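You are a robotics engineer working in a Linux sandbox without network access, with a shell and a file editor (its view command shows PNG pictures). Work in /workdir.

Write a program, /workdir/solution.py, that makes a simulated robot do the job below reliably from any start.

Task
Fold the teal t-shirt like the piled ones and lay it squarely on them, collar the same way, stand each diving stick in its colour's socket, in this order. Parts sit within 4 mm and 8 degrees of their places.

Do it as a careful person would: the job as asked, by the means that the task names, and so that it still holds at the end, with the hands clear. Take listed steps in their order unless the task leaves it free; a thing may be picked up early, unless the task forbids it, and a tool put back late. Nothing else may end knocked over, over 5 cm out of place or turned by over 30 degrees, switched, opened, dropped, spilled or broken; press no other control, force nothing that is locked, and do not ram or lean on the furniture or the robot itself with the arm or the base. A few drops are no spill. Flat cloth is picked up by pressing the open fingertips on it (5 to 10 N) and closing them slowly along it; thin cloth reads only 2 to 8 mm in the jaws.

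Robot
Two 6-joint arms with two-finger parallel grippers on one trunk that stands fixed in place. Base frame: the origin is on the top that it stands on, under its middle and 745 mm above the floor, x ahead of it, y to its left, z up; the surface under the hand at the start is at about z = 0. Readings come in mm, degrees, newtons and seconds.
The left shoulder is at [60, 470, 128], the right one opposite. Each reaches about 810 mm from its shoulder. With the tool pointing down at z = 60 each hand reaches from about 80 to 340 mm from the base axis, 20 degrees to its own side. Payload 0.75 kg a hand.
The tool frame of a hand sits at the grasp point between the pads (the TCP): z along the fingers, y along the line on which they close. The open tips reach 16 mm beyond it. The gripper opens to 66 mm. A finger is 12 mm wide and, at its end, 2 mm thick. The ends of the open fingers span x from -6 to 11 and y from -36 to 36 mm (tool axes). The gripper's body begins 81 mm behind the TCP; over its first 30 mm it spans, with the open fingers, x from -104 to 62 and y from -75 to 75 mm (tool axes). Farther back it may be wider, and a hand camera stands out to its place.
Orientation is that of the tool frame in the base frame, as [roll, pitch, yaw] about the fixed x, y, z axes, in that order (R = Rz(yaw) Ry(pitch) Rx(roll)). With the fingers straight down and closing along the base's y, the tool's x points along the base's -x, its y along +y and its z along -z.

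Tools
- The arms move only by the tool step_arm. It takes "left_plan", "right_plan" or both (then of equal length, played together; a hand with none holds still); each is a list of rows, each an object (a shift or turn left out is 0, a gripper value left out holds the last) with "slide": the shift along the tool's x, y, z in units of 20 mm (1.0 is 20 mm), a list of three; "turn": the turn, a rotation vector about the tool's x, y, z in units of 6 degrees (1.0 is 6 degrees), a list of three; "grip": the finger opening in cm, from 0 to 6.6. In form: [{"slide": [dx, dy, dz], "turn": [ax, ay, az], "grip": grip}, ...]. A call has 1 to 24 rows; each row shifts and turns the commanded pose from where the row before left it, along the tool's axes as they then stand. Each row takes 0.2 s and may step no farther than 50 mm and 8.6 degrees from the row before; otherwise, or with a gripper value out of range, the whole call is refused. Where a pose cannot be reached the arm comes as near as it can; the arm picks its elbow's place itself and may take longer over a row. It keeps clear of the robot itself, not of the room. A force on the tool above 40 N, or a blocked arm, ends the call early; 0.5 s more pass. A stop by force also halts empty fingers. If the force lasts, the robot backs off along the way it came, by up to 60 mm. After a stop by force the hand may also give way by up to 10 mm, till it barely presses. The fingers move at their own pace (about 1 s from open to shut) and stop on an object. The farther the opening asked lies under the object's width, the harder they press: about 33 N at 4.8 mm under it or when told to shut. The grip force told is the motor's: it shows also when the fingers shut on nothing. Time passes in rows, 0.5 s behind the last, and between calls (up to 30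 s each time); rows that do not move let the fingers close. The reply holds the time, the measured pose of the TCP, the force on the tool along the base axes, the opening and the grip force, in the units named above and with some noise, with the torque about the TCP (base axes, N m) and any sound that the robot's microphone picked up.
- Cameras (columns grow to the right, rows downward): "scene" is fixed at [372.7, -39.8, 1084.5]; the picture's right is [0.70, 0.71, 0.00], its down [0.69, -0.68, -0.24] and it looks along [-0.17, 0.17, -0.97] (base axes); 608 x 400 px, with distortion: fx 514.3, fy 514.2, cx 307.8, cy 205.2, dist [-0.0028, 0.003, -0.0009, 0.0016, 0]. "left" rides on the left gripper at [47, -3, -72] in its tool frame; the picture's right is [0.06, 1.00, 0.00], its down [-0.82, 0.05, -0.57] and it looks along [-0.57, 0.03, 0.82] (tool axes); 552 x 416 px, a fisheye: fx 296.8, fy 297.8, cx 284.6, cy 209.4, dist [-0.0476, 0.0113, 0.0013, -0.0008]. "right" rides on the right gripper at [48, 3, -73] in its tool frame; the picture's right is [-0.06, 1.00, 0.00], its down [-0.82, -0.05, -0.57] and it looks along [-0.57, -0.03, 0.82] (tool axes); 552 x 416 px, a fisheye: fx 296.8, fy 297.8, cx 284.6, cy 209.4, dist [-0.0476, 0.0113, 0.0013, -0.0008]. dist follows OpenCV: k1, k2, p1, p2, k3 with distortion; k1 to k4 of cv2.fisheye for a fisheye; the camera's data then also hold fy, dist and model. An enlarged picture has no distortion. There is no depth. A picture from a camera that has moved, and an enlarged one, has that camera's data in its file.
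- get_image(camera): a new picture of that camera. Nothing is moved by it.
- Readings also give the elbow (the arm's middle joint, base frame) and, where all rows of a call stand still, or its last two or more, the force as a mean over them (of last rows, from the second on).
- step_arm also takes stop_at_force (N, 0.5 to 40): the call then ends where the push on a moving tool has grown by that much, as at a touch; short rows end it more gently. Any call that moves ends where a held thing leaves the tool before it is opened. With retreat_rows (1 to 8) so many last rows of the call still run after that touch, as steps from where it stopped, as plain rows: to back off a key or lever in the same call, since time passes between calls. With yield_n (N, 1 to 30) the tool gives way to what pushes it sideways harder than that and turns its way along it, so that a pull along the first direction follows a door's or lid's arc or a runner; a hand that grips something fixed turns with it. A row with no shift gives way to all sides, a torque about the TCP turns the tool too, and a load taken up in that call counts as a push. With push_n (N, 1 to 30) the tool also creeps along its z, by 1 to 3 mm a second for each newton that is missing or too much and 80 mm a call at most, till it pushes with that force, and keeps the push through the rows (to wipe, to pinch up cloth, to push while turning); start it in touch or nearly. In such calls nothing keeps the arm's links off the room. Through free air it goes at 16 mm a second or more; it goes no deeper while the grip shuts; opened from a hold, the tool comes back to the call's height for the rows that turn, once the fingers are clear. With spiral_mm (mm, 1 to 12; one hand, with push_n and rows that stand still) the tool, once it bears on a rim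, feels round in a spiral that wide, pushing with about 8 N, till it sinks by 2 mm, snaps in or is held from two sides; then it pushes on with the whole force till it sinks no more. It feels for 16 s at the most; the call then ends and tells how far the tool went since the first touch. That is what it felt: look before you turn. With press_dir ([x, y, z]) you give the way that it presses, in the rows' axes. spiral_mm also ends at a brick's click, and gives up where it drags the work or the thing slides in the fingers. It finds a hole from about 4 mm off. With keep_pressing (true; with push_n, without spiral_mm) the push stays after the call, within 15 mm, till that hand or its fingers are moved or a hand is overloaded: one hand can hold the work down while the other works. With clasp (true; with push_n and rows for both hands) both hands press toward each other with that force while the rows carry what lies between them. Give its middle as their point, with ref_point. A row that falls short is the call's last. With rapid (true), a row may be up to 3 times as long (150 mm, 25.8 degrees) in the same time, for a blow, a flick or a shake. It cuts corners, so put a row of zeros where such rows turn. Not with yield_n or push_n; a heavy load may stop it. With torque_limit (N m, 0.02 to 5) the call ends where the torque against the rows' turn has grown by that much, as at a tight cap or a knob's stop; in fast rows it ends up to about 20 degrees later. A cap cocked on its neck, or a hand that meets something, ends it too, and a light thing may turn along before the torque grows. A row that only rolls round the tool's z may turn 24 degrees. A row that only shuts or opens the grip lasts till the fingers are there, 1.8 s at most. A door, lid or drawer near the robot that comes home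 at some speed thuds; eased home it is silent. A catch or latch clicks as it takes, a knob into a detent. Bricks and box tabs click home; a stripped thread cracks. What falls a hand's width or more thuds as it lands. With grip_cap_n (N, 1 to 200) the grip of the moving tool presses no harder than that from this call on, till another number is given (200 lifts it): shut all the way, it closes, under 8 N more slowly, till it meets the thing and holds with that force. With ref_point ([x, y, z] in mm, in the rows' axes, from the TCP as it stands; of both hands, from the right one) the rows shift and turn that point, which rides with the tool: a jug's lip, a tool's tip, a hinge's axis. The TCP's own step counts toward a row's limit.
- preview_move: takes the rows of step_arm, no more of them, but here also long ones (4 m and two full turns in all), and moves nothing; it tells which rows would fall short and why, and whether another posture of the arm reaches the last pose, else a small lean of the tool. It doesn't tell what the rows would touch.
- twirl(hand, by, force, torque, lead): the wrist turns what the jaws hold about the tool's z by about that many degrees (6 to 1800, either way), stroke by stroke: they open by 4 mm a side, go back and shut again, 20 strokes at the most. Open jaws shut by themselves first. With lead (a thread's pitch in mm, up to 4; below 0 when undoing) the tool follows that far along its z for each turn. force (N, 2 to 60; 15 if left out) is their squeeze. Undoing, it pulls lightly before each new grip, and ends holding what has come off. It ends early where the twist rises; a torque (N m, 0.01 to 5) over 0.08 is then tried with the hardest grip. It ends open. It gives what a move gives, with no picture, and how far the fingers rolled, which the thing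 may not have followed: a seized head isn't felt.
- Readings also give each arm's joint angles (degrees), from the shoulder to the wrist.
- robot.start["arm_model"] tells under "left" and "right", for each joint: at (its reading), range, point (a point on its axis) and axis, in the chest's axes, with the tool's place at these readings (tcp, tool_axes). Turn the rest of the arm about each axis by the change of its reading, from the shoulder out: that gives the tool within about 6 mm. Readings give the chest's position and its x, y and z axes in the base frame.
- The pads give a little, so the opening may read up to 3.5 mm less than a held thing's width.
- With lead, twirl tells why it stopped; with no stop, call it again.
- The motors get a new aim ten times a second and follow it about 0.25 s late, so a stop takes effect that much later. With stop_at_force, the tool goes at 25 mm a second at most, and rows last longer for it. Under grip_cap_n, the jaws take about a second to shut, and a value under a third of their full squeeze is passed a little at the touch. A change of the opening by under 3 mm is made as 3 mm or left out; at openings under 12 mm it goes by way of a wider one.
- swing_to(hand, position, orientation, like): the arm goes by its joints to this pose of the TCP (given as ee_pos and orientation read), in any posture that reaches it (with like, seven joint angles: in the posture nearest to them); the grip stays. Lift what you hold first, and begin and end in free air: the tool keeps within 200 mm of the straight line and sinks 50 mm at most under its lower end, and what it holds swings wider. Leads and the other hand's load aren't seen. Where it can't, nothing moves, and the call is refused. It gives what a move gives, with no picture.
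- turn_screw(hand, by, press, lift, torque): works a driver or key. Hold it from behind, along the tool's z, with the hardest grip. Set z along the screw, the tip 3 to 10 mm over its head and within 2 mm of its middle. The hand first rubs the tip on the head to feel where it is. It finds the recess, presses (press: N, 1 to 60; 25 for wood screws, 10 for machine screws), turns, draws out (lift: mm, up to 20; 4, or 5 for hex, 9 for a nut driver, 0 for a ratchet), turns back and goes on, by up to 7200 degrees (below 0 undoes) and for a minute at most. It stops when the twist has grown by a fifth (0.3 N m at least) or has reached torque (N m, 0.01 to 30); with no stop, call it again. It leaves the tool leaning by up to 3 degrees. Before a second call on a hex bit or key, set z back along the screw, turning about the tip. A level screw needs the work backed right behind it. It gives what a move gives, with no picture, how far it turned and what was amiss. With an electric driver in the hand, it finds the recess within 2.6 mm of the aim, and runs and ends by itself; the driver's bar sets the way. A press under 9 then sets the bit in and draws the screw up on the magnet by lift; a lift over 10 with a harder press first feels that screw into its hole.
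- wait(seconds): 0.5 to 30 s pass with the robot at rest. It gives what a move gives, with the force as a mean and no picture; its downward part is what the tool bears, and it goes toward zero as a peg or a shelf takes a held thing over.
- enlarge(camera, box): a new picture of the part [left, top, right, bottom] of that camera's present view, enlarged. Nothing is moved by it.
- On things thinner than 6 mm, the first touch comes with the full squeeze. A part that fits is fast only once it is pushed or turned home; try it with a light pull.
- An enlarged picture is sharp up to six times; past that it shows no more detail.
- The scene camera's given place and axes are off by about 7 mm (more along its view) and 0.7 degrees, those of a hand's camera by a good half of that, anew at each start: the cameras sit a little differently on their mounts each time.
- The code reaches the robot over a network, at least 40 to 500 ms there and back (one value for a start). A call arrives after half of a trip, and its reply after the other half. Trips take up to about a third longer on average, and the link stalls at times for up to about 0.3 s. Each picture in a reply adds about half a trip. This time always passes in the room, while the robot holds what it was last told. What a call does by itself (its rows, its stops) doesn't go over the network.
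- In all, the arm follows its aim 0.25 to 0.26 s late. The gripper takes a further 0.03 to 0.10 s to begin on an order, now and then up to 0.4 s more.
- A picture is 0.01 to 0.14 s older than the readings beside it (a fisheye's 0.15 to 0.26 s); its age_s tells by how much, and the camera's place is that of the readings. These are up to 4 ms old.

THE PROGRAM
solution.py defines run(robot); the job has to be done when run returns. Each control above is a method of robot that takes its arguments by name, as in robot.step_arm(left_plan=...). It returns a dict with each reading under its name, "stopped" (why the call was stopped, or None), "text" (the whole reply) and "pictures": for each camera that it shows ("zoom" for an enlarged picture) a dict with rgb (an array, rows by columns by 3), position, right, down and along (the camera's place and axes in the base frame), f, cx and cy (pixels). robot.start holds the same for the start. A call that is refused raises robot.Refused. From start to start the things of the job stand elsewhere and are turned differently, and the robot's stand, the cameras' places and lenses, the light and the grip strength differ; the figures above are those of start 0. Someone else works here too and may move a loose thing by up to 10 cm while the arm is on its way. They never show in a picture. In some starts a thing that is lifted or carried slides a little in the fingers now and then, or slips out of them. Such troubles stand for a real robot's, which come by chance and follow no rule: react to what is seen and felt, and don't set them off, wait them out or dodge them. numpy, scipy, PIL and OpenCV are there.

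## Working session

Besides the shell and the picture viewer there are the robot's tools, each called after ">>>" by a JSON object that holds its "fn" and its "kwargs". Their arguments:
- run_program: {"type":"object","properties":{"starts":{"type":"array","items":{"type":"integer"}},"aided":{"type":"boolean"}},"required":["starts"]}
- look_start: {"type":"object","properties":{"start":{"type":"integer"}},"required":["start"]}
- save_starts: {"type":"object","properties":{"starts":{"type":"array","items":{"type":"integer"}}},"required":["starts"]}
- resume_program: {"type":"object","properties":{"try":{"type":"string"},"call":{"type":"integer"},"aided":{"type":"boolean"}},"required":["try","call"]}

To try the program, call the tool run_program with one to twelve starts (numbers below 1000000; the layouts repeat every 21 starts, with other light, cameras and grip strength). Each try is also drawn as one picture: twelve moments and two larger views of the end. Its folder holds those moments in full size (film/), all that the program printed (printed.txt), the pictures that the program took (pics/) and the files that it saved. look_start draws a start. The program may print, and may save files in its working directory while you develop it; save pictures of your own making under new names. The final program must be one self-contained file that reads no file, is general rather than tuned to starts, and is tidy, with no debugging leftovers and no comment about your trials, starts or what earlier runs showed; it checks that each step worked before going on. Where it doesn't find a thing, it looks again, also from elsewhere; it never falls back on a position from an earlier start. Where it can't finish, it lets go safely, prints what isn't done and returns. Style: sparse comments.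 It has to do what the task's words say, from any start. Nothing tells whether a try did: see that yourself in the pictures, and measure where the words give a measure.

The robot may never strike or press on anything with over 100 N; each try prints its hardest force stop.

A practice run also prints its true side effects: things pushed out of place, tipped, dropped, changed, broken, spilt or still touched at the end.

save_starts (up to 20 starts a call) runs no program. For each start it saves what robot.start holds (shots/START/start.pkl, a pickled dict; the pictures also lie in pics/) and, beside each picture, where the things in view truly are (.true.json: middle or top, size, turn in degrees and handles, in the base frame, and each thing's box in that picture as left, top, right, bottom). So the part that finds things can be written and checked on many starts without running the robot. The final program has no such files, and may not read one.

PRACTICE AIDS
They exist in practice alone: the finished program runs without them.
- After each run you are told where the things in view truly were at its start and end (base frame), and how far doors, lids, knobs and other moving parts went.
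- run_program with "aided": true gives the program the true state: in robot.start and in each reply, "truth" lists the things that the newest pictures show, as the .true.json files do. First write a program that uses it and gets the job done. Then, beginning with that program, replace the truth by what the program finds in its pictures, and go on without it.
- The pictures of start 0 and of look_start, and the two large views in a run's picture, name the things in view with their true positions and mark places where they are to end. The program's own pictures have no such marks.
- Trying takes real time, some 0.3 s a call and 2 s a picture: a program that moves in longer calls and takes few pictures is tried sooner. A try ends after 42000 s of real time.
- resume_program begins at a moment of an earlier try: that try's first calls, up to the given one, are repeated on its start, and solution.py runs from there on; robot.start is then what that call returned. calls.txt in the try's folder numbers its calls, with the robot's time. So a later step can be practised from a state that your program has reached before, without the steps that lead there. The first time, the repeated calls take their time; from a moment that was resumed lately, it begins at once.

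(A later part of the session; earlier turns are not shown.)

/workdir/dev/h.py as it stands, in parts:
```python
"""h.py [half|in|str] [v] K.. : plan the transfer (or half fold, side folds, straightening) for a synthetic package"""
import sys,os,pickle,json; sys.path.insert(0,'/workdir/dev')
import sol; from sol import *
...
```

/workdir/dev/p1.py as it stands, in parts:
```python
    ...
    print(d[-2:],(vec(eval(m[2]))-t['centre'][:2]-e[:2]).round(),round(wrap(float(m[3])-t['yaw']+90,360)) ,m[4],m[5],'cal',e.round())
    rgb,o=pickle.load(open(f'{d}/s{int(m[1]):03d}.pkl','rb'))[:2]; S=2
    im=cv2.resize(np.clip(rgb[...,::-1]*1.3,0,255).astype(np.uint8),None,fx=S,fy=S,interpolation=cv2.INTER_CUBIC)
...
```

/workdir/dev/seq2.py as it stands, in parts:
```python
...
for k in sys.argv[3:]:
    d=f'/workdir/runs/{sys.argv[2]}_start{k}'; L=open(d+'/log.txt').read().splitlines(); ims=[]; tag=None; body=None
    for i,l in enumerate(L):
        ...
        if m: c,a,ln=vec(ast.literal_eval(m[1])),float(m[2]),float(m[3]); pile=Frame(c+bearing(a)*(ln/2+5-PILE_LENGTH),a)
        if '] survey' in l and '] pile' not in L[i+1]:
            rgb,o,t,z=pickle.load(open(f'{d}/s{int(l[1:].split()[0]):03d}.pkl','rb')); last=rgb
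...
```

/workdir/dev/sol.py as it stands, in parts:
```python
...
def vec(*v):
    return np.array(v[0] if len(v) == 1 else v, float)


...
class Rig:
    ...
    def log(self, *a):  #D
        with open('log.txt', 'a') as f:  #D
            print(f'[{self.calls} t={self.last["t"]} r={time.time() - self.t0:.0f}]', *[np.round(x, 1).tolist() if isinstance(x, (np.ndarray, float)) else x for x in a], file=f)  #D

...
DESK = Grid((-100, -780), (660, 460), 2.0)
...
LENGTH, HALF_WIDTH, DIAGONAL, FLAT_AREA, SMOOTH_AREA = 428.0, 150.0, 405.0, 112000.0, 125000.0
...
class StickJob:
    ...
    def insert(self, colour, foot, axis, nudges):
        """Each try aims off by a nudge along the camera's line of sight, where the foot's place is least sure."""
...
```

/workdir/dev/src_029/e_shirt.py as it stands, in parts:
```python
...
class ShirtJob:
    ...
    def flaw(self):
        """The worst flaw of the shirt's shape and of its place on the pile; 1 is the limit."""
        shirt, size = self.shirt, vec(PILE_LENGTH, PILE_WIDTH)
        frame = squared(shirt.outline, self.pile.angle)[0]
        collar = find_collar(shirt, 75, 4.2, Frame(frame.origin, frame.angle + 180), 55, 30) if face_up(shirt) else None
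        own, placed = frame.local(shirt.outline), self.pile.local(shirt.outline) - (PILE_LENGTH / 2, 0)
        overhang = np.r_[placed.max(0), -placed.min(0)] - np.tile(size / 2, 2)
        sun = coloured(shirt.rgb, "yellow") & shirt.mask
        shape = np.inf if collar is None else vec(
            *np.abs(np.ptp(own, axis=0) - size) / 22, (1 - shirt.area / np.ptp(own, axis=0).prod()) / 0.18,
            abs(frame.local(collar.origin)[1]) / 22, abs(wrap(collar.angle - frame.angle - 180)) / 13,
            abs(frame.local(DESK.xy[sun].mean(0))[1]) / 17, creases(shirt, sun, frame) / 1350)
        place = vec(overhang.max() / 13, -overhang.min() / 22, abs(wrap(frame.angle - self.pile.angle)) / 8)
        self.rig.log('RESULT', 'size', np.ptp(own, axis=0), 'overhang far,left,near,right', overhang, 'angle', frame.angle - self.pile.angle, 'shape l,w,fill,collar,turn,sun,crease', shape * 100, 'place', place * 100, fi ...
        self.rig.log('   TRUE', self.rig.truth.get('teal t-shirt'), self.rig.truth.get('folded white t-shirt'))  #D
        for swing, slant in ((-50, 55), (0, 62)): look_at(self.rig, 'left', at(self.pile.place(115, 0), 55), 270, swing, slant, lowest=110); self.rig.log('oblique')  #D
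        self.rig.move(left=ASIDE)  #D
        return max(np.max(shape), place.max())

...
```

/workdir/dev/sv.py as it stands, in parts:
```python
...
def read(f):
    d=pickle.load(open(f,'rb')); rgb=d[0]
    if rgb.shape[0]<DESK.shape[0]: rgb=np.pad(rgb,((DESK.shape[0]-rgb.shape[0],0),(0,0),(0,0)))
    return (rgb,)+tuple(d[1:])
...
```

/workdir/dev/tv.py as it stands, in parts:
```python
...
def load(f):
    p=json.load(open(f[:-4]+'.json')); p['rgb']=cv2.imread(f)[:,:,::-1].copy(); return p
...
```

```bash
cd /workdir; for d in runs/029_start*; do echo "== $d"; grep -E "RESULT|UPSET|TROUBLE|Trace|SHORT|UNLOCK|TRANSFER|ATTEMPT" $d/log.txt | sed -E 's/overhang far,left,near,right/oh/; s/shape l,w,fill,collar,turn,sun,crease/sh/' | cut -c1-190; tail -1 $d/log.txt | cut -c1-30; done; cd dev; python top.py /tmp/a.png 029
```

```text
== runs/029_start316
[41 t=73.2 r=111] ATTEMPT
[159 t=277.8 r=1569] TRANSFER size 224.4 180.1 angle 0.2
[189 t=338.3 r=2063] RESULT size [236.8, 189.5] oh [0.0, 21.8, 7.0, -13.9] angle -2.5 sh [35.3, 2.5, 66.8, 33.4, 54.0, 17.5, 34.7] place [167.8, 63.0, 31.2] 3.3055265
[194 t=346.2 r=2069] ATTEMPT
[309 t=546.1 r=3228] TRANSFER size 223.8 195.4 angle -3.8
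[338 t=605.2 r=3565] RESULT size [231.9, 180.1] oh [2.2, 10.0, 2.0, -20.0] angle 1.0 sh [13.1, 40.6, 68.1, 21.4, 0.6, 72.2, 79.7] place [76.7, 91.0, 12.5] 2.4363308
[393 t=689.6 r=3639] SHORT 0 4 [[-3.0, 1.0, -17.0]] t: 689.6 left_ee_pos: [416.5, 379.5, 160.8] left_orientation: [178.7, 47.5, 88.9] left_contact_force: [3.5, -0.3, 0.5] left_wrist_torque: 
[496 t=855.3 r=3800] END []
== runs/029_start317
[43 t=80.3 r=109] ATTEMPT
[179 t=350.6 r=1890] TRANSFER size 213.9 209.1 angle -1.4
[207 t=411.2 r=2394] RESULT size [220.0, 219.7] oh [-8.5, 27.6, -0.1, 5.3] angle 3.5 sh [41.0, 139.7, 78.7, 32.4, 26.9, 121.0, 182.8] place [212.1, 38.7, 43.8] 3.193001
[212 t=420.2 r=2401] ATTEMPT
[348 t=670.2 r=3529] SHORT 0 2 [[7.0, 18.0, 70.0], [-2.0, -1.0, 79.0]] t: 670.2 left_ee_pos: [121.3, -180.8, 93.2] left_orientation: [-177.4, 22.0, 89.3] left_contact_force: [-1.0, 29.7, -3.
[350 t=672.8 r=3531] UPSET the fingers did not take the cloth
[381 t=735.4 r=3759] TRANSFER size 215.0 245.8 angle 3.0
[381 t=735.4 r=3759] UPSET the folded shirt is out of shape
[393 t=753.5 r=3774] TRANSFER size 217.5 240.6 angle 3.5
[393 t=753.5 r=3774] UPSET the folded shirt is out of shape
[405 t=771.9 r=3788] TRANSFER size 217.5 240.5 angle 3.4
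[405 t=771.9 r=3788] UPSET the folded shirt is out of shape
[411 t=780.1 r=3795] UPSET the folding came undone
[417 t=787.7 r=3802] ATTEMPT
[711 t=1364.5 r=6713] UPSET the cloth lies out of reach
[719 t=1376.0 r=6724] UPSET the cloth lies out of reach
[727 t=1387.3 r=6735] UPSET the cloth lies out of reach
[735 t=1398.6 r=6746] UPSET the folding came undone
[743 t=1408.8 r=6755] TROUBLE the t-shirt does not lie neatly on the pile
[870 t=1631.4 r=6962] END []
== runs/029_start318
[43 t=77.9 r=115] ATTEMPT
[161 t=304.0 r=1709] TRANSFER size 201.5 181.8 angle -3.2
[191 t=366.8 r=2229] RESULT size [231.6, 179.8] oh [-13.7, -6.5, 16.8, -2.8] angle 1.5 sh [11.7, 41.8, 76.8, 6.0, 72.4, 0.7, 45.3] place [129.2, 62.3, 18.8] 2.9666102
[196 t=375.1 r=2236] ATTEMPT
[314 t=599.0 r=3363] TRANSFER size 208.6 183.2 angle -6.3
[342 t=658.5 r=3725] RESULT size [241.2, 176.0] oh [-1.0, -1.6, 12.3, -8.7] angle -3.0 sh [55.7, 58.9, 84.2, 7.0, 0.1, 44.4, 62.2] place [94.6, 39.7, 37.5] 3.862727
[483 t=891.1 r=3991] END []
== runs/029_start320
[41 t=73.0 r=107] ATTEMPT
[156 t=281.6 r=1513] TRANSFER size 215.9 178.3 angle 0.3
[185 t=341.4 r=2019] RESULT size [231.2, 183.9] oh [8.2, -3.1, -3.5, -3.2] angle 1.5 sh [10.1, 23.2, 83.9, 30.0, 40.4, 29.2, 37.9] place [63.4, 15.7, 18.8] 3.0521188
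[257 t=460.4 r=2141] SHORT 0 4 [[-3.0, 1.0, -21.0]] t: 460.4 left_ee_pos: [386.8, 166.4, 148.5] left_orientation: [178.0, 32.5, 102.3] left_contact_force: [-1.8, 2.5, -0.9] left_wrist_torque
[319 t=562.5 r=2252] END []
== runs/029_start322
[43 t=68.8 r=107] ATTEMPT
[165 t=275.1 r=1512] TRANSFER size 223.7 197.0 angle -4.4
[193 t=331.8 r=1960] RESULT size [240.3, 196.0] oh [1.6, -0.1, 9.6, 9.4] angle 1.5 sh [51.5, 31.6, 68.0, 10.2, 25.5, 28.9, 58.1] place [73.8, 0.4, 18.8] 2.3371909
[324 t=530.1 r=2170] END []
== runs/029_start323
[43 t=82.5 r=105] ATTEMPT
[160 t=322.5 r=1738] TRANSFER size 215.2 184.1 angle -0.0
[189 t=392.1 r=2343] RESULT size [236.0, 165.2] oh [6.1, -14.2, 2.4, -9.3] angle 1.0 sh [32.0, 108.2, 74.8, 14.2, 58.7, 41.5, 38.8] place [46.8, 64.5, 12.5] 2.6226296
[321 t=656.9 r=2606] END []
== runs/029_start325
[43 t=68.5 r=101] ATTEMPT
[178 t=299.9 r=1816] TRANSFER size 214.5 206.0 angle -1.4
[207 t=353.5 r=2288] RESULT size [227.4, 199.8] oh [3.1, 19.4, -6.8, -8.9] angle -2.0 sh [7.5, 48.9, 67.0, 70.1, 12.4, 62.3, 104.0] place [149.1, 40.3, 25.0] 2.7329385
[212 t=360.9 r=2295] ATTEMPT
[334 t=556.5 r=3434] UPSET the cloth lies out of reach
[374 t=629.9 r=3741] TRANSFER size 222.8 183.8 angle -3.4
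[403 t=687.3 r=4069] RESULT size [241.9, 182.7] oh [15.2, 5.9, 0.3, -13.5] angle 2.0 sh [58.7, 28.8, 94.6, 15.0, 57.9, 126.4, 64.3] place [117.0, 61.4, 25.0] 3.9890082
[408 t=694.6 r=4075] ATTEMPT
[651 t=1111.7 r=6225] UPSET the fingers did not take the cloth
[904 t=1561.9 r=8719] UPSET the cloth lies out of reach
[910 t=1567.5 r=8757] UPSET the cloth lies out of reach
[916 t=1573.5 r=8798] UPSET the cloth lies out of reach
[922 t=1579.3 r=8841] TROUBLE the t-shirt could not be spread out
[1060 t=1774.6 r=10230] END []
== runs/029_start326
[43 t=72.6 r=103] ATTEMPT
[163 t=278.5 r=1525] TRANSFER size 223.6 206.4 angle -4.5
[192 t=337.0 r=2018] RESULT size [241.1, 184.0] oh [0.8, 1.2, 11.0, -3.7] angle -1.5 sh inf place [84.3, 16.8, 18.8] 4.2732005
[197 t=344.7 r=2024] ATTEMPT
[311 t=549.7 r=3250] TRANSFER size 216.6 185.8 angle -1.2
[340 t=610.6 r=3631] RESULT size [235.7, 178.6] oh [16.0, -4.3, 5.5, 1.6] angle 11.5 sh [30.7, 47.4, 78.1, 1.6, 8.9, 27.0, 93.3] place [123.2, 19.8, 143.8] 2.9415412
[345 t=618.3 r=3637] ATTEMPT
[499 t=909.5 r=4974] SHORT 0 24 [[-409.0, -145.0, -336.0], [-410.0, -161.0, -313.0]] t: 909.5 left_ee_pos: [140.4, -85.7, 104.0] left_orientation: [174.5, 8.2, 103.7] left_contact_force: [0.
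[503 t=914.4 r=4995] UPSET the shirt slipped out of the fingers
[870 t=1573.8 r=8081] TRANSFER size 217.2 179.3 angle -0.6
[899 t=1631.0 r=8422] RESULT size [225.6, 179.9] oh [6.6, -6.9, -2.0, 6.1] angle 5.5 sh [15.2, 41.5, 81.2, 64.6, 6.1, 44.0, 87.4] place [51.1, 31.4, 68.8] 3.4499187
[1053 t=1881.0 r=8688] END []
== runs/029_start327
[43 t=78.4 r=100] ATTEMPT
[214 t=406.7 r=2324] TRANSFER size 222.3 187.4 angle -6.8
[244 t=474.1 r=2779] RESULT size [243.0, 238.1] oh [17.9, 67.7, 12.3, -15.9] angle -8.0 sh [63.9, 223.1, 100.6, 159.7, 30.8, 179.7, 83.3] place [520.6, 72.4, 100.0] 3.9231598
[249 t=483.5 r=2786] ATTEMPT
[867 t=1712.7 r=8870] TROUBLE the t-shirt could not be spread out
[990 t=1929.8 r=9067] END []
== runs/029_start329
[41 t=68.9 r=99] ATTEMPT
[158 t=280.5 r=1512] TRANSFER size 225.6 203.5 angle 2.6
[186 t=336.5 r=1953] RESULT size [228.9, 192.0] oh [4.3, -1.9, 1.8, 6.6] angle -3.0 sh [0.4, 13.5, 67.5, 3.0, 12.6, 104.5, 51.6] place [50.4, 8.8, 37.5] 2.606446
[319 t=539.6 r=2202] END []
== runs/029_start333
[43 t=68.6 r=102] ATTEMPT
[157 t=268.4 r=1531] TRANSFER size 215.2 184.0 angle -5.6
[188 t=328.2 r=2090] RESULT size [227.1, 181.5] oh [-8.2, -0.1, 6.0, -5.3] angle -2.5 sh [8.9, 34.2, 57.5, 6.3, 27.7, 5.0, 49.5] place [45.9, 37.1, 31.2] 2.8873413
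[203 t=351.8 r=2111] SHORT 0 4 [[-1.0, 1.0, -22.0]] t: 351.8 left_ee_pos: [467.2, 186.8, 154.0] left_orientation: [178.6, 26.3, 89.5] left_contact_force: [-5.5, 2.8, -2.6] left_wrist_torque:
[217 t=371.0 r=2131] SHORT 0 4 [[-4.0, 4.0, -91.0]] t: 371.0 left_ee_pos: [506.6, 263.6, 84.5] left_orientation: [177.5, 45.1, 88.4] left_contact_force: [-4.3, 0.0, -0.5] left_wrist_torque: 
[229 t=389.6 r=2151] SHORT 0 4 [[-3.0, 3.0, -92.0]] t: 389.6 left_ee_pos: [509.6, 262.2, 83.9] left_orientation: [177.4, 44.5, 88.4] left_contact_force: [-4.8, 0.2, -0.7] left_wrist_torque: 
[356 t=578.7 r=2353] END []
== runs/029_start334
[45 t=87.8 r=119] ATTEMPT
[166 t=329.8 r=1826] TRANSFER size 219.5 201.4 angle 5.8
[195 t=400.0 r=2373] RESULT size [227.6, 201.2] oh [-5.6, 13.8, -1.7, 5.5] angle -3.0 sh [6.3, 55.4, 88.6, 26.3, 77.1, 82.5, 158.8] place [105.9, 25.4, 37.5] 3.2579534
[200 t=409.5 r=2380] ATTEMPT
[715 t=1515.4 r=7649] UPSET the fingers did not take the cloth
[871 t=1847.3 r=9038] TROUBLE the t-shirt could not be spread out
[1020 t=2140.3 r=9276] END []
```

View /tmp/a.png

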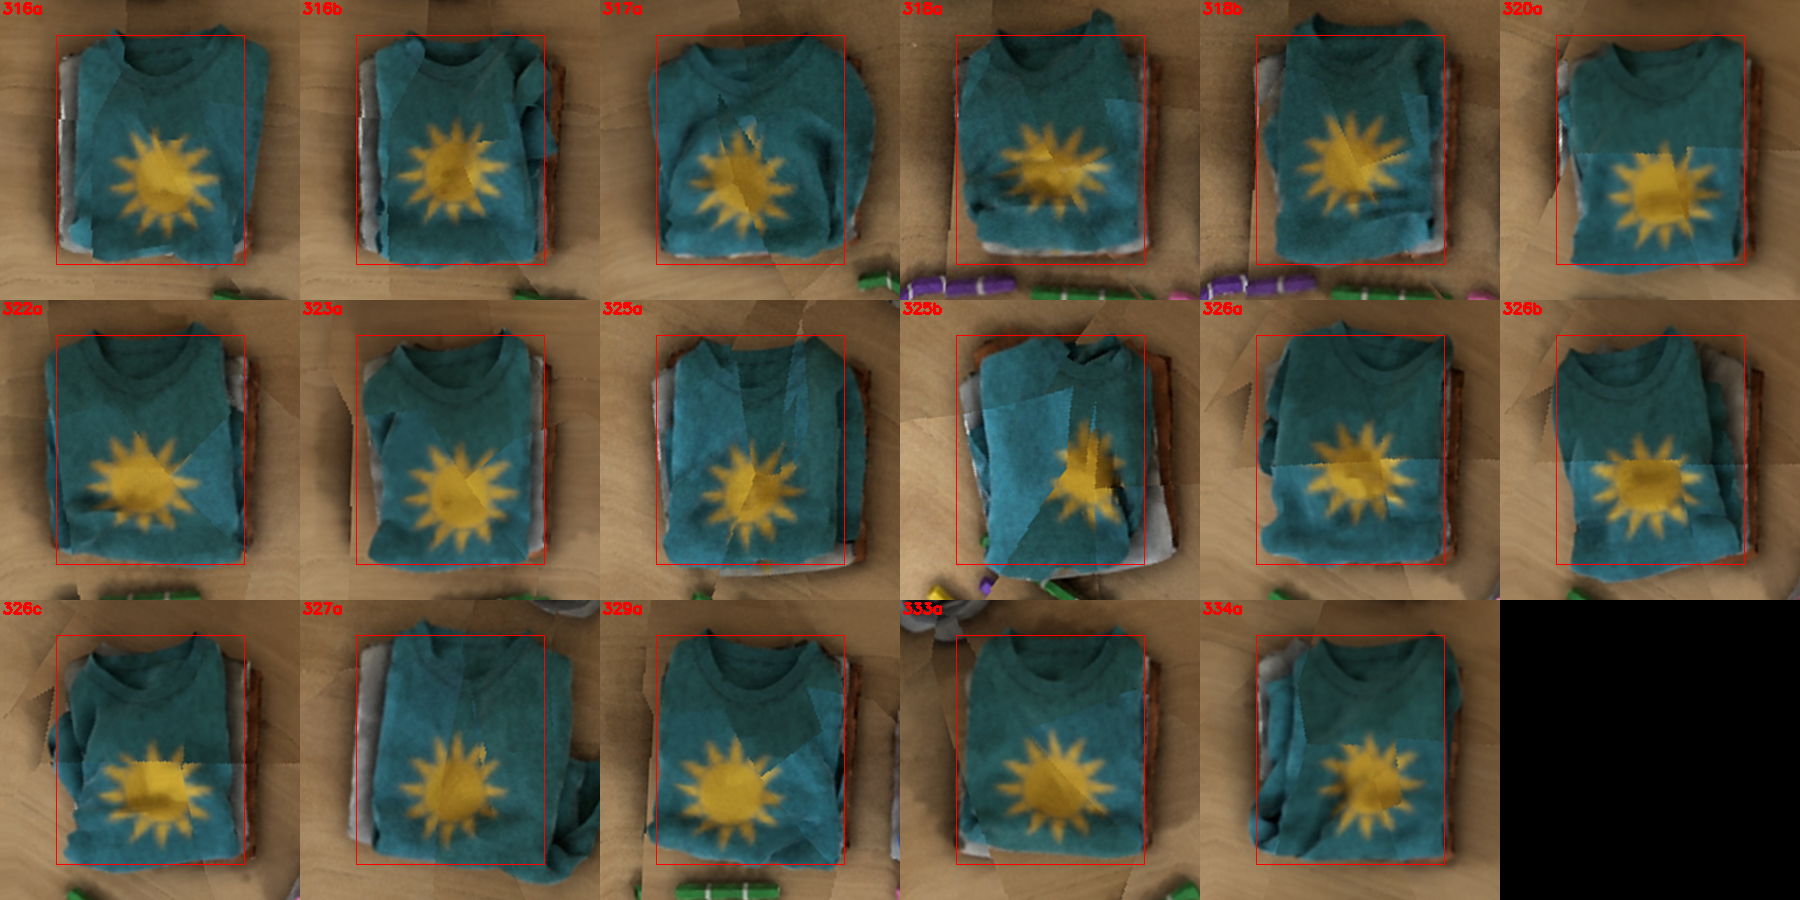

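```bash
cd /workdir/dev; cat > seq3.py <<'EOF'
"""seq3.py OUT RUN start:fromcall:tocall .. : surveys in order with what came after"""
import sys,re,pickle,ast; sys.path.insert(0,'/workdir/dev')
from sol import *
ims=[]
def px(p): return (int((250-p[1])/4.2),int((640-p[0])/4.2))
for a in sys.argv[3:]:
    k,c0,c1=a.split(':'); d=f'/workdir/runs/{sys.argv[2]}_start{k}'; L=open(d+'/log.txt').read().splitlines(); cur=None
    for i,l in enumerate(L):
        m=re.match(r'\[(\d+) ',l)
        if not m or not int(c0)<=int(m[1])<=int(c1): continue
        if '] survey' in l and '] pile' not in L[i+1]:
            rgb,o,t,z=pickle.load(open(f'{d}/s{int(m[1]):03d}.pkl','rb'))
            g=np.stack(np.meshgrid(np.arange(640,-30,-4.2),np.arange(250,-690,-4.2),indexing='ij'),-1)
            q=((g-DESK.low)/2).astype(np.float32)
            cur=np.clip(cv2.remap(cv2.GaussianBlur(rgb,(3,3),0),q[...,::-1].copy(),None,cv2.INTER_LINEAR)*1.5,0,255).astype(np.uint8)[...,::-1].copy()
            cv2.putText(cur,f'{k}/{m[1]}',(2,12),0,.45,(0,0,255),1); ims.append(cur)
        m=re.search(r'\] (DRAW OUT \w+|DIAGONAL|HEM|FETCH|FOLD|UPSET|  body)(.*)',l)
        if m and cur is not None:
            P=re.findall(r'\[(-?[\d.]+), (-?[\d.]+)\]',m[2]); tag=m[1].strip()
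            n={'DRAW':1,'DIAG':2,'HEM':2,'FETC':1}.get(tag[:4],0)
            for j,p in enumerate(P[:n]): cv2.circle(cur,px(vec([float(x) for x in p])),4,(0,0,255) if j==0 else (255,0,255),-1)
            if tag[:4]=='DRAW': tag='DRAW '+tag[9]+(' over' if 'over True' in l else '')+(' flip' if 'flipped True' in l else '')+(' nolead' if 'lead None' in l else '')
            cv2.putText(cur,tag,(2,155 if tag[:4] not in('FETC','UPSE','body') else 140),0,.45,(255,255,255),3); cv2.putText(cur,tag,(2,155 if tag[:4] not in('FETC','UPSE','body') else 140),0,.45,(0,0,0),1)
    ims+=[ims[0]*0]*(-len(ims)%9)
cv2.imwrite(sys.argv[1],np.vstack([np.hstack(ims[i:i+9]) for i in range(0,len(ims),9)]))
EOF
python seq3.py /tmp/a.png 029 327:244:870 334:195:875
```

```text
(no output)
```

View /tmp/a.png

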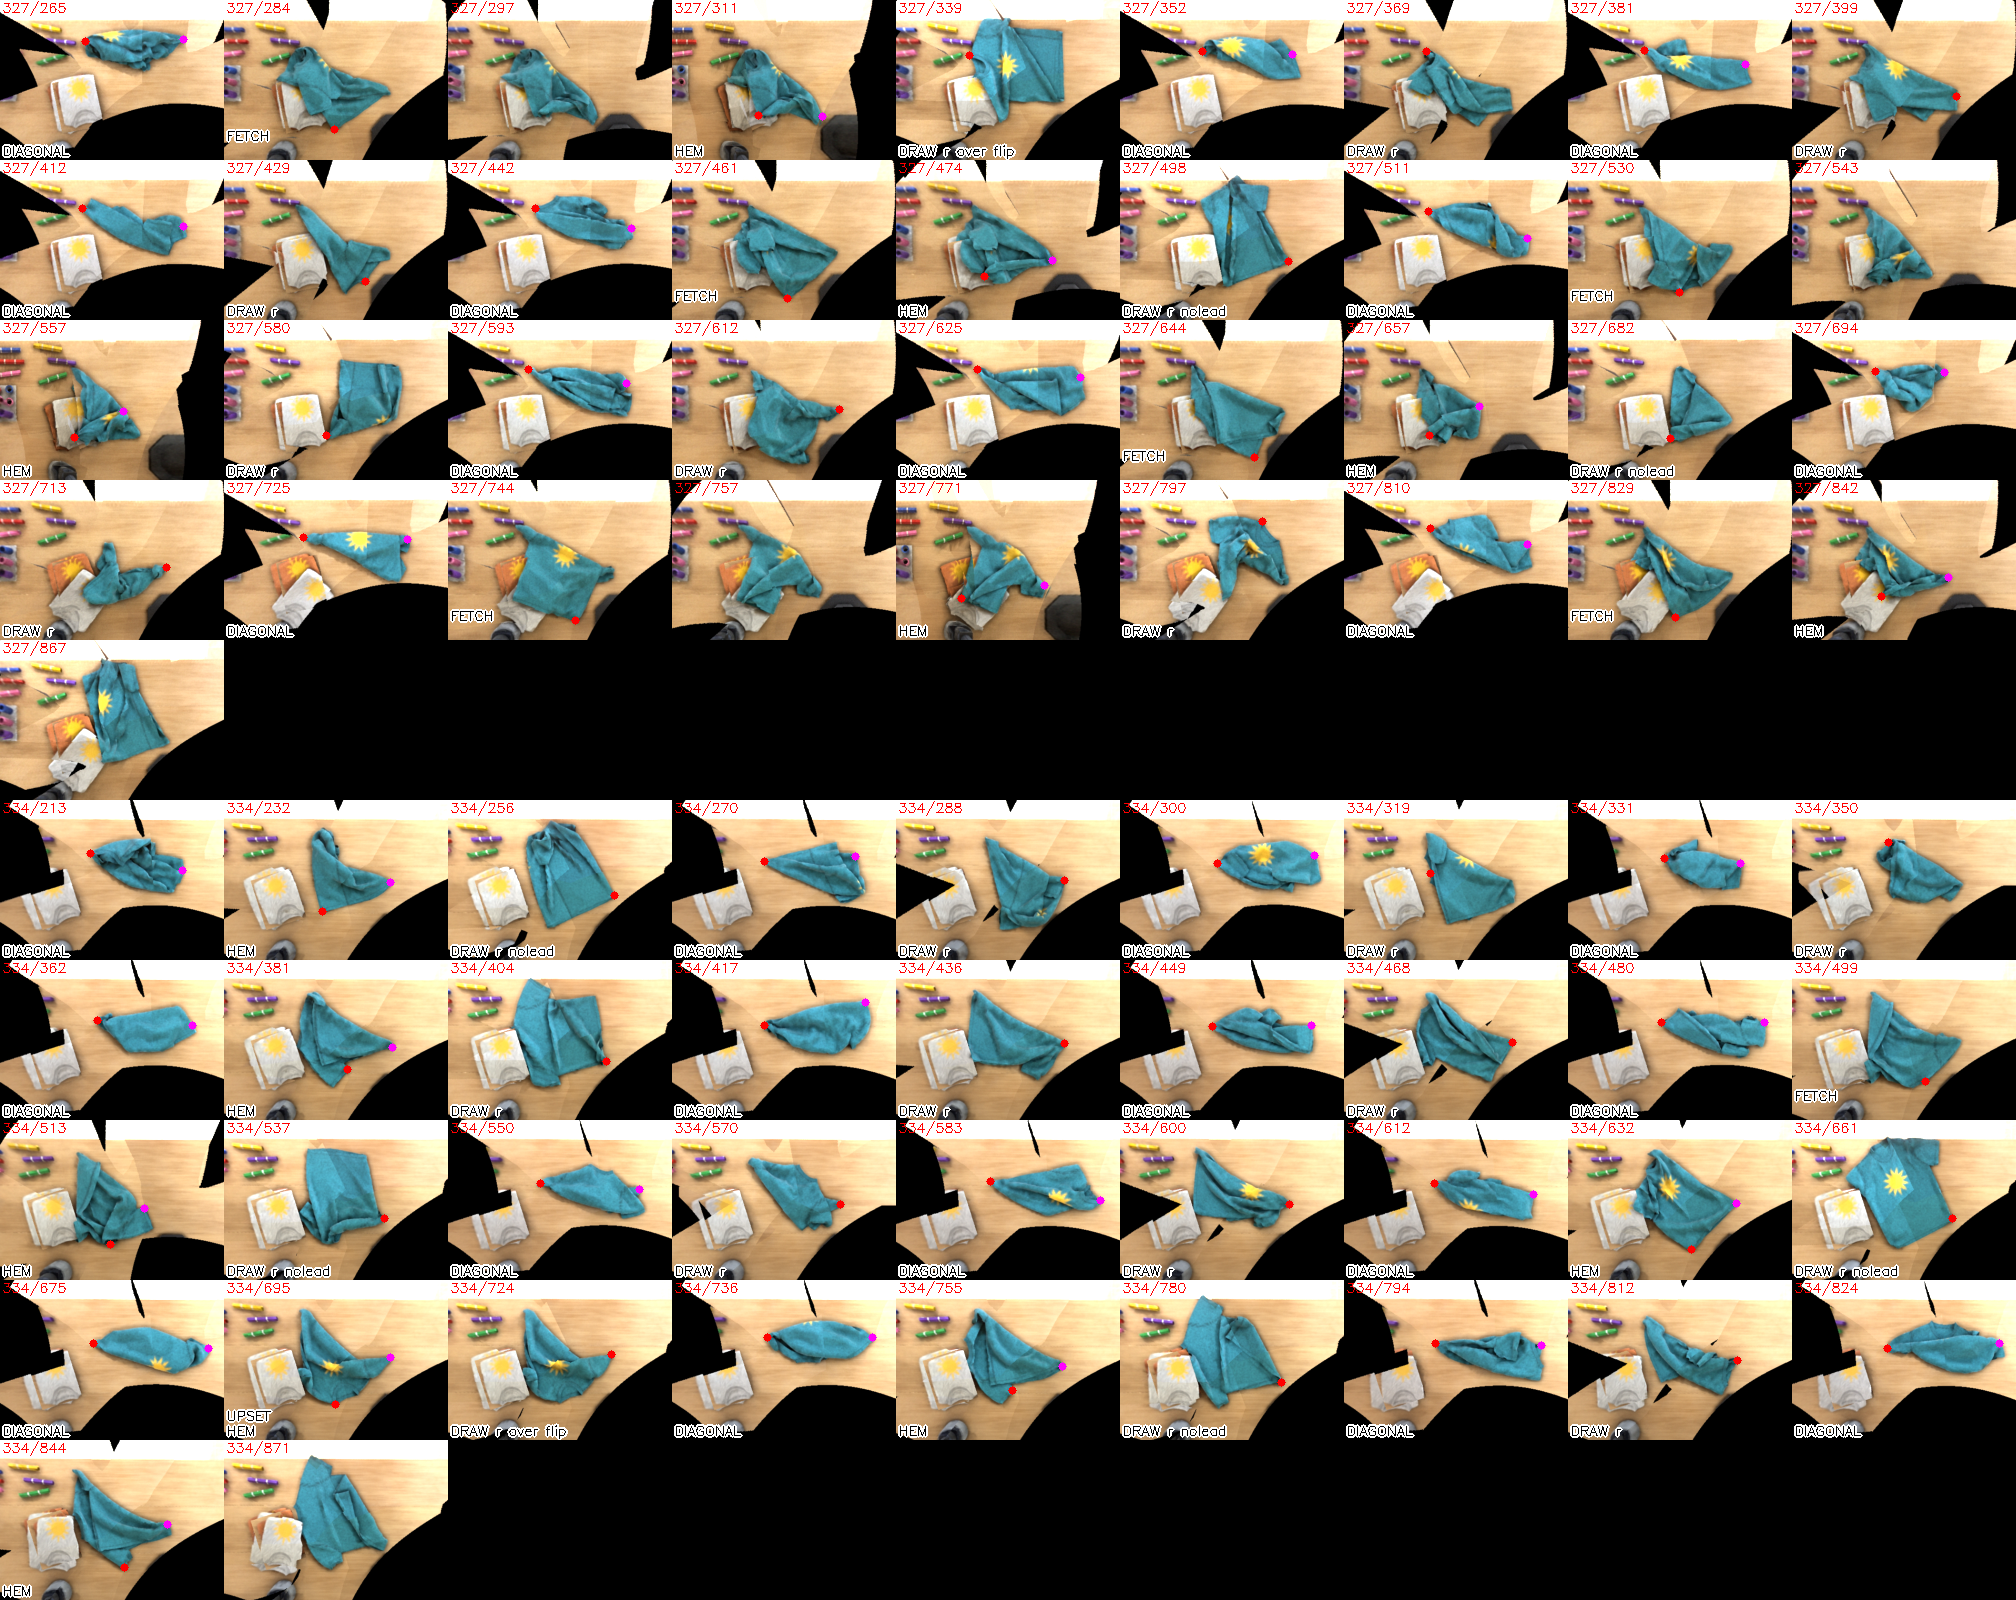

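```bash
cd /workdir/dev; python seq3.py /tmp/a.png 029 325:403:925 326:340:790 317:411:745 & python seq2.py /tmp/c.png 029 317 325 327 334 316 326; wait; cat src/d_cloth.py | sed -n 1,235p | grep -v "#D$" | head -230
```

```text
# ---------------------------------------------------------------- handling cloth

DIPS = (-10, 5, 20, 30, 38, 44, 50, 56, 59, 62, 66, 70, 80, 90, 100, 110, 125, 140, 155, 170)
LOOSE = vec(list(itertools.product(range(-60, 61, 15), DIPS, range(-80, 81, 20))))
LOOSE_FRAMES = vec([aim(twist, dip) @ spin("x", side) for twist, dip, side in LOOSE])
SQUARE = vec(list(itertools.product((-50, -30, -16, -8, 0, 8, 16, 30, 50), DIPS, range(-60, 61, 10))))
SQUARE_FRAMES = vec([spin("z", twist) @ spin("x", side) @ aim(0, dip) for twist, dip, side in SQUARE])

# How a fold is handled: the fingers lean by scoop at the pinch, so that one of them gets under a thick edge;
# they lean back by trail at the end, and once open they go on by comb to flatten what they held.
Manner = namedtuple("Manner", "scoop trail comb")
TURNING, SCOOPING = Manner(0, 40, 35), Manner(28, 40, 35)


class Upset(Trouble):
    """The cloth has slipped, or is not where it was seen."""


def off_pile(pile, points):
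    s, w = np.moveaxis(pile.local(points), -1, 0)
    return np.maximum(np.abs(s - PILE_LENGTH / 2) - PILE_LENGTH / 2, np.abs(w) - PILE_WIDTH / 2)


class Hands:
    """Pinches cloth, carries it and lets it go. Places are those of the fingertips.

    A grip is a point of the cloth's edge and the direction along which the fingers are to close.
    """

    def __init__(self, rig, pile, refuge, table_end):
        self.rig, self.pile, self.refuge, self.table_end, self.alarms = rig, pile, refuge, table_end, 0

    def spot(self, shirt, edge, depth):
        """Where to pinch: that far inside the edge, clear of the pile's side and of the table's end."""
        depth = min(depth, shirt.depths.max())
        places, deeper = DESK.xy[shirt.depths >= depth], shirt.depths[shirt.depths >= depth] - depth
        cost = (norm(places - edge, axis=1) + 1.5 * deeper + 120 * (np.abs(off_pile(self.pile, places) - 4) < 18)
                + 60 * (places[:, 0] > self.table_end - 14))
        p = places[(cost < cost.min() + 3) & (norm(places - places[cost.argmin()], axis=1) < 18)].mean(0)
        return at(p, PILE_TOP * (off_pile(self.pile, p) < 0))

    def attitudes(self, hand, path, azimuths, partner=None, sides=None, first=None):
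        """Cost and tool frames of the smoothest clear way along a path that begins with a pinch.

        Given sides (the sideways lean at the pinch and at the end), the fingers keep square to the edge they hold.
        """
        arm, steps, total, before = self.rig.arms[hand], [], None, None
        leans, lattice = (SQUARE, SQUARE_FRAMES) if sides else (LOOSE, LOOSE_FRAMES)
        scoop, trail = sides or (0, 0)
        for i, tips in enumerate(path):
            frames = spin("z", azimuths[i]) @ lattice
            places = tips - frames[..., 2] * TIP
            q, ok = arm.comfortable(places, frames)
            hull = hull_of(places, frames)
            gaps = [arm.room(places, frames) - 8, (hull[..., 2] - PILE_TOP * (off_pile(self.pile, hull) < 12)).min(1)]
            if partner is not None:
                gaps.append((((tips + partner[i]) / 2 - hull) @ unit(partner[i] - tips)).min(1) * 1.5 + 6)
            side, slack = (scoop, 1 + abs(scoop) / 10) if not i else (trail, 12) if sides and i == len(path) - 1 else (0, 40)
            cost = ((((leans - (0, 90, side)) / (25, 45, slack)) ** 2).sum(1) + 200 * ~ok
                    + 100 * (gaps[0] < 0) + 100 * (gaps[1] < 10) + (np.maximum(22 - vec(gaps), 0) ** 2).sum(0) / 30
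                    + np.maximum(42 - q[:, 2], 0) ** 2 / 40 + (np.abs(q[:, 4]) < 18) * (np.abs(q[:, 5]) > 75) * (6 if i else 30))
            if sides:
                cost += np.minimum(leans[:, 0] ** 2 / 9, 25 + np.abs(leans[:, 0]) / 2) / (10 if i else 1)
            if not i:
                above, usable = arm.comfortable(places - frames[..., 2] * 40 + UP * 45, frames)
                cost += 35 * (np.minimum(np.abs(above), np.abs(q))[:, 4] < 15)
                cost += 30 * ~usable + np.clip(np.abs(above - q)[:, 3:].max(1) - 20, 0, 40) ** 2 / 50
                cost += 0 if first is None else 1e4 * ((frames - first) ** 2).sum((1, 2))
            keep = np.argsort(cost)[:400]
            state = np.c_[q[keep, 3:] / 35, frames[keep].reshape(-1, 9) * 2]
            sums = total[:, None] + cdist(before, state, "sqeuclidean") if i else np.zeros((1, len(keep)))
            steps.append((frames[keep], sums.argmin(0)))
            total, before = sums.min(0) + cost[keep], state
        chosen, k = [], total.argmin()
        for frames, links in reversed(steps):
            chosen.insert(0, frames[k])
            k = links[k]
        return total.min(), chosen

    def gets_at(self, hand, place, closing):
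        return min(self.attitudes(hand, [place + UP * 6], [closing + flip])[0] for flip in (90, -90)) < 100

    def spots(self, shirt, grips, depth):
        return vec([self.spot(shirt, edge, depth) for edge, _ in grips.values()])

    def plan(self, grips, spots, legs, manner, held=None):
        """Cost of a transport, and its legs as poses for each hand; the first of them is the pinch."""
        path, ends = [spots + UP * (6 + 0.4 * manner.scoop if manner else 6)], [0, 1]
        for leg in legs:
            for point in vec(leg).reshape(len(leg), -1, 3):
                path += list(np.linspace(path[-1], point, int(norm(point - path[-1], axis=1).max() / 70) + 2)[1:])
            ends.append(len(path))
        path = vec(path)
        path[1:, :, 2] = np.maximum(path[1:, :, 2], (PILE_TOP + 14) * (off_pile(self.pile, path[1:]) < 25))
        line, poses, total = heading((path[:, 0] - path[:, -1]).T), {}, 0
        for k, (hand, (_, closing)) in enumerate(grips.items()):
            partner = path[:, 1 - k] if len(grips) > 1 else None
            cost, frames = min((self.attitudes(hand, path[:, k], closing + 90 * flip + line - line[0], partner,
                                               manner and (-flip * manner.scoop, flip * manner.trail), held and held[hand])
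                                for flip in (1, -1)), key=lambda option: option[0])
            poses[hand], total = [by_tips(p, frame) for p, frame in zip(path[:, k], frames)], total + cost
        return total, [{hand: poses[hand][i:j] for hand in poses} for i, j in zip(ends, ends[1:])]

    def transport(self, shirt, grips, legs, opening, depth, stride, manner=None):
        """Pinch, follow each leg's waypoints (a place for each hand), and let go.

        The legs may be a function of the pinches' places; they then follow what was really pinched.
        """
        rig, spots = self.rig, self.spots(shirt, grips, depth)
        way = legs(spots) if callable(legs) else legs
        first, *stages = self.plan(grips, spots, way, manner)[1]
        frames = {hand: poses[0][1] for hand, poses in first.items()}
        self.pinch(shirt, grips, frames, opening, depth, 6.7 * (manner is SCOOPING))
        if callable(legs):
            spots[:, :2] = [rig.tips(hand)[:2] for hand in grips]
            way = legs(spots)
            stages = self.plan(grips, spots, way, manner, frames)[1][1:]
        for i, stage in enumerate(stages):
            self.carry({h: [(p + UP * 5 * (i == 0), f) for p, f in poses] for h, poses in stage.items()},
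                       stride=stride, rest=3 * (stage is not stages[-1]))
            if manner or stage is stages[-1]:
                rig.settle(6, 1, **{hand: poses[-1] for hand, poses in stage.items()})
        onward = unit(at(vec(way[-1][-1]).reshape(-1, 3)[0] - vec(way[-1][0]).reshape(-1, 3)[0], 0))
        self.release(list(grips), opening * 0.75, onward * manner.comb if manner else 0)

    def pinch(self, shirt, grips, frames, opening, depth, thickness=0.0):
        rig, seen = self.rig, {}

        def lowered(hand, cloth):
            frame = frames[hand]
            height = 2 + np.abs(frame[2]) @ (9, opening / 2, 0)
            return by_tips(self.spot(cloth, grips[hand][0], depth) + UP * height, frame)

        if not all(rig.arms[hand].reaches(lowered(hand, shirt)) for hand in grips):
            raise Upset("the cloth lies out of reach")
        for hand in sorted(grips, reverse=True):
            p, frame = lowered(hand, shirt)
            rig.move(**{hand: (p - frame[:, 2] * 40 + UP * 45, frame, opening)}, rest=1)
            seen[hand] = revised(shirt, rig.look(hand), shirt.height)
            if seen[hand].depth(grips[hand][0]) > 26 or norm((lowered(hand, seen[hand])[0] - p)[:2]) > 34:
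                self.alarms += 1
                if self.alarms < 3:
                    self.withdraw(list(seen))
                    raise Upset("the shirt has been moved")
                seen[hand] = shirt
        empty, self.alarms = list(grips), 0
        for share in (1, 0.9, 0):
            poses = {hand: lowered(hand, seen[hand]) for hand in empty}
            rig.move(**{h: [(p + at(-50 * frame[2, 1] * frame[:, 1], 25), frame, opening), (p, frame)]
                        for h, (p, frame) in poses.items()})
            if any(norm(rig.pose(h)[0] - p) > 35 for h, (p, _) in poses.items()):
                break
            for hand, (p, _) in poses.items():
                self.close_on(hand, p, opening)
            empty = [hand for hand in empty if not self.holds(hand) or rig.width(hand) < thickness * share]
            if not empty:
                return
            wider = min(14, 60 - opening)
            depth, opening = depth + wider / 2, opening + wider
            rig.grip(empty, opening, 1)
            rig.move(**{hand: (rig.pose(hand)[0] + UP * 30, frames[hand]) for hand in empty})
        self.release(list(grips), opening)
        raise Upset("the fingers did not take the cloth")

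    def close_on(self, hand, goal, opening):
        """Press the open fingertips on the cloth and close them along it."""
        rig = self.rig
        here, frame = rig.pose(hand)
        off = at(goal - here, 0)
        rows = [row(frame.T @ off * min(1, 15 / (norm(off) + 1e-9)))] + [row()] * (4 + int(abs(here[2] - goal[2]) / 6))
        sinking = -frame[2] * abs(frame[2, 1]) * opening / 12
        rows += [row(sinking + ((-1) ** i, 0, 0), opening=opening * i / 4) for i in (3, 2, 1, 0)]
        done = rig.step({hand: rows}, push_n=6, press_dir=(frame.T @ -UP).tolist())
        if not done or rig.last[hand + "_grasp_force"] < (3 if rig.width(hand) < 5.5 else 6.5):
            rig.grip([hand], 0, 1)
        for _ in range(2):
            if rig.last[hand + "_grasp_force"] < 6.5 and 0.9 < rig.width(hand) < 5.5:
                rig.step({hand: [row((1, 0, 0), opening=rig.width(hand)), row((-1, 0, 0), opening=0)]})

    def holds(self, hand):
        return 0.9 < self.rig.width(hand) < 17

    def carry(self, poses, **options):
        done = self.rig.move(**poses, **options)
        if not done or not all(self.holds(hand) for hand in poses):
            self.put_down(list(poses))
            raise Upset("the shirt slipped out of the fingers")

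    def put_down(self, hands):
        """Lay what still hangs from a hand on the free part of the table, with the held corner drawn out."""
        rig, holding = self.rig, [hand for hand in hands if self.holds(hand)][-1:]
        self.release([hand for hand in hands if hand not in holding], 40)
        for hand in holding:
            if rig.tips(hand)[2] > 150:
                rig.move(**{h: park(rig, h) for h in hands if h != hand})
                self.lay_at_refuge(hand, rig.tips(hand)[2] + 60)
            self.release([hand], 40)

    def lay_at_refuge(self, hand, height):
        """Returns the place where the held corner comes to lie."""
        arm, poses = self.rig.arms[hand], []
        toward, distance = arm.toward(self.refuge), arm.distance(self.refuge)
        for ahead, z, dip in ((60, height, 25), (20, 160, 40), (-110, 45, 55)):
            out = min(distance + ahead, np.sqrt(765 ** 2 - (z - arm.shoulder[2]) ** 2))
            poses.append(by_tips(at(arm.shoulder[:2] + bearing(toward) * out, z), aim(toward, dip)))
        self.rig.move(**{hand: poses})
        return self.rig.tips(hand)[:2]

    def release(self, hands, opening, onward=0):
        if hands:
            self.rig.grip(hands, opening, 1)
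            self.withdraw(hands, onward)

    def withdraw(self, hands, onward=0):
        away = {}
        for hand in hands:
            p, frame = self.rig.pose(hand)
            if self.rig.arms[hand].room(p + onward, frame) > 0:
                p = p + onward
            back = p - frame[:, 2] * 25 + UP * 25
            away[hand] = [(p, frame), (back, frame), (at(back - frame[:, 2] * 30, max(back[2] + 40, 160)), frame, 66)]
        self.rig.move(**away, stride=32)
```

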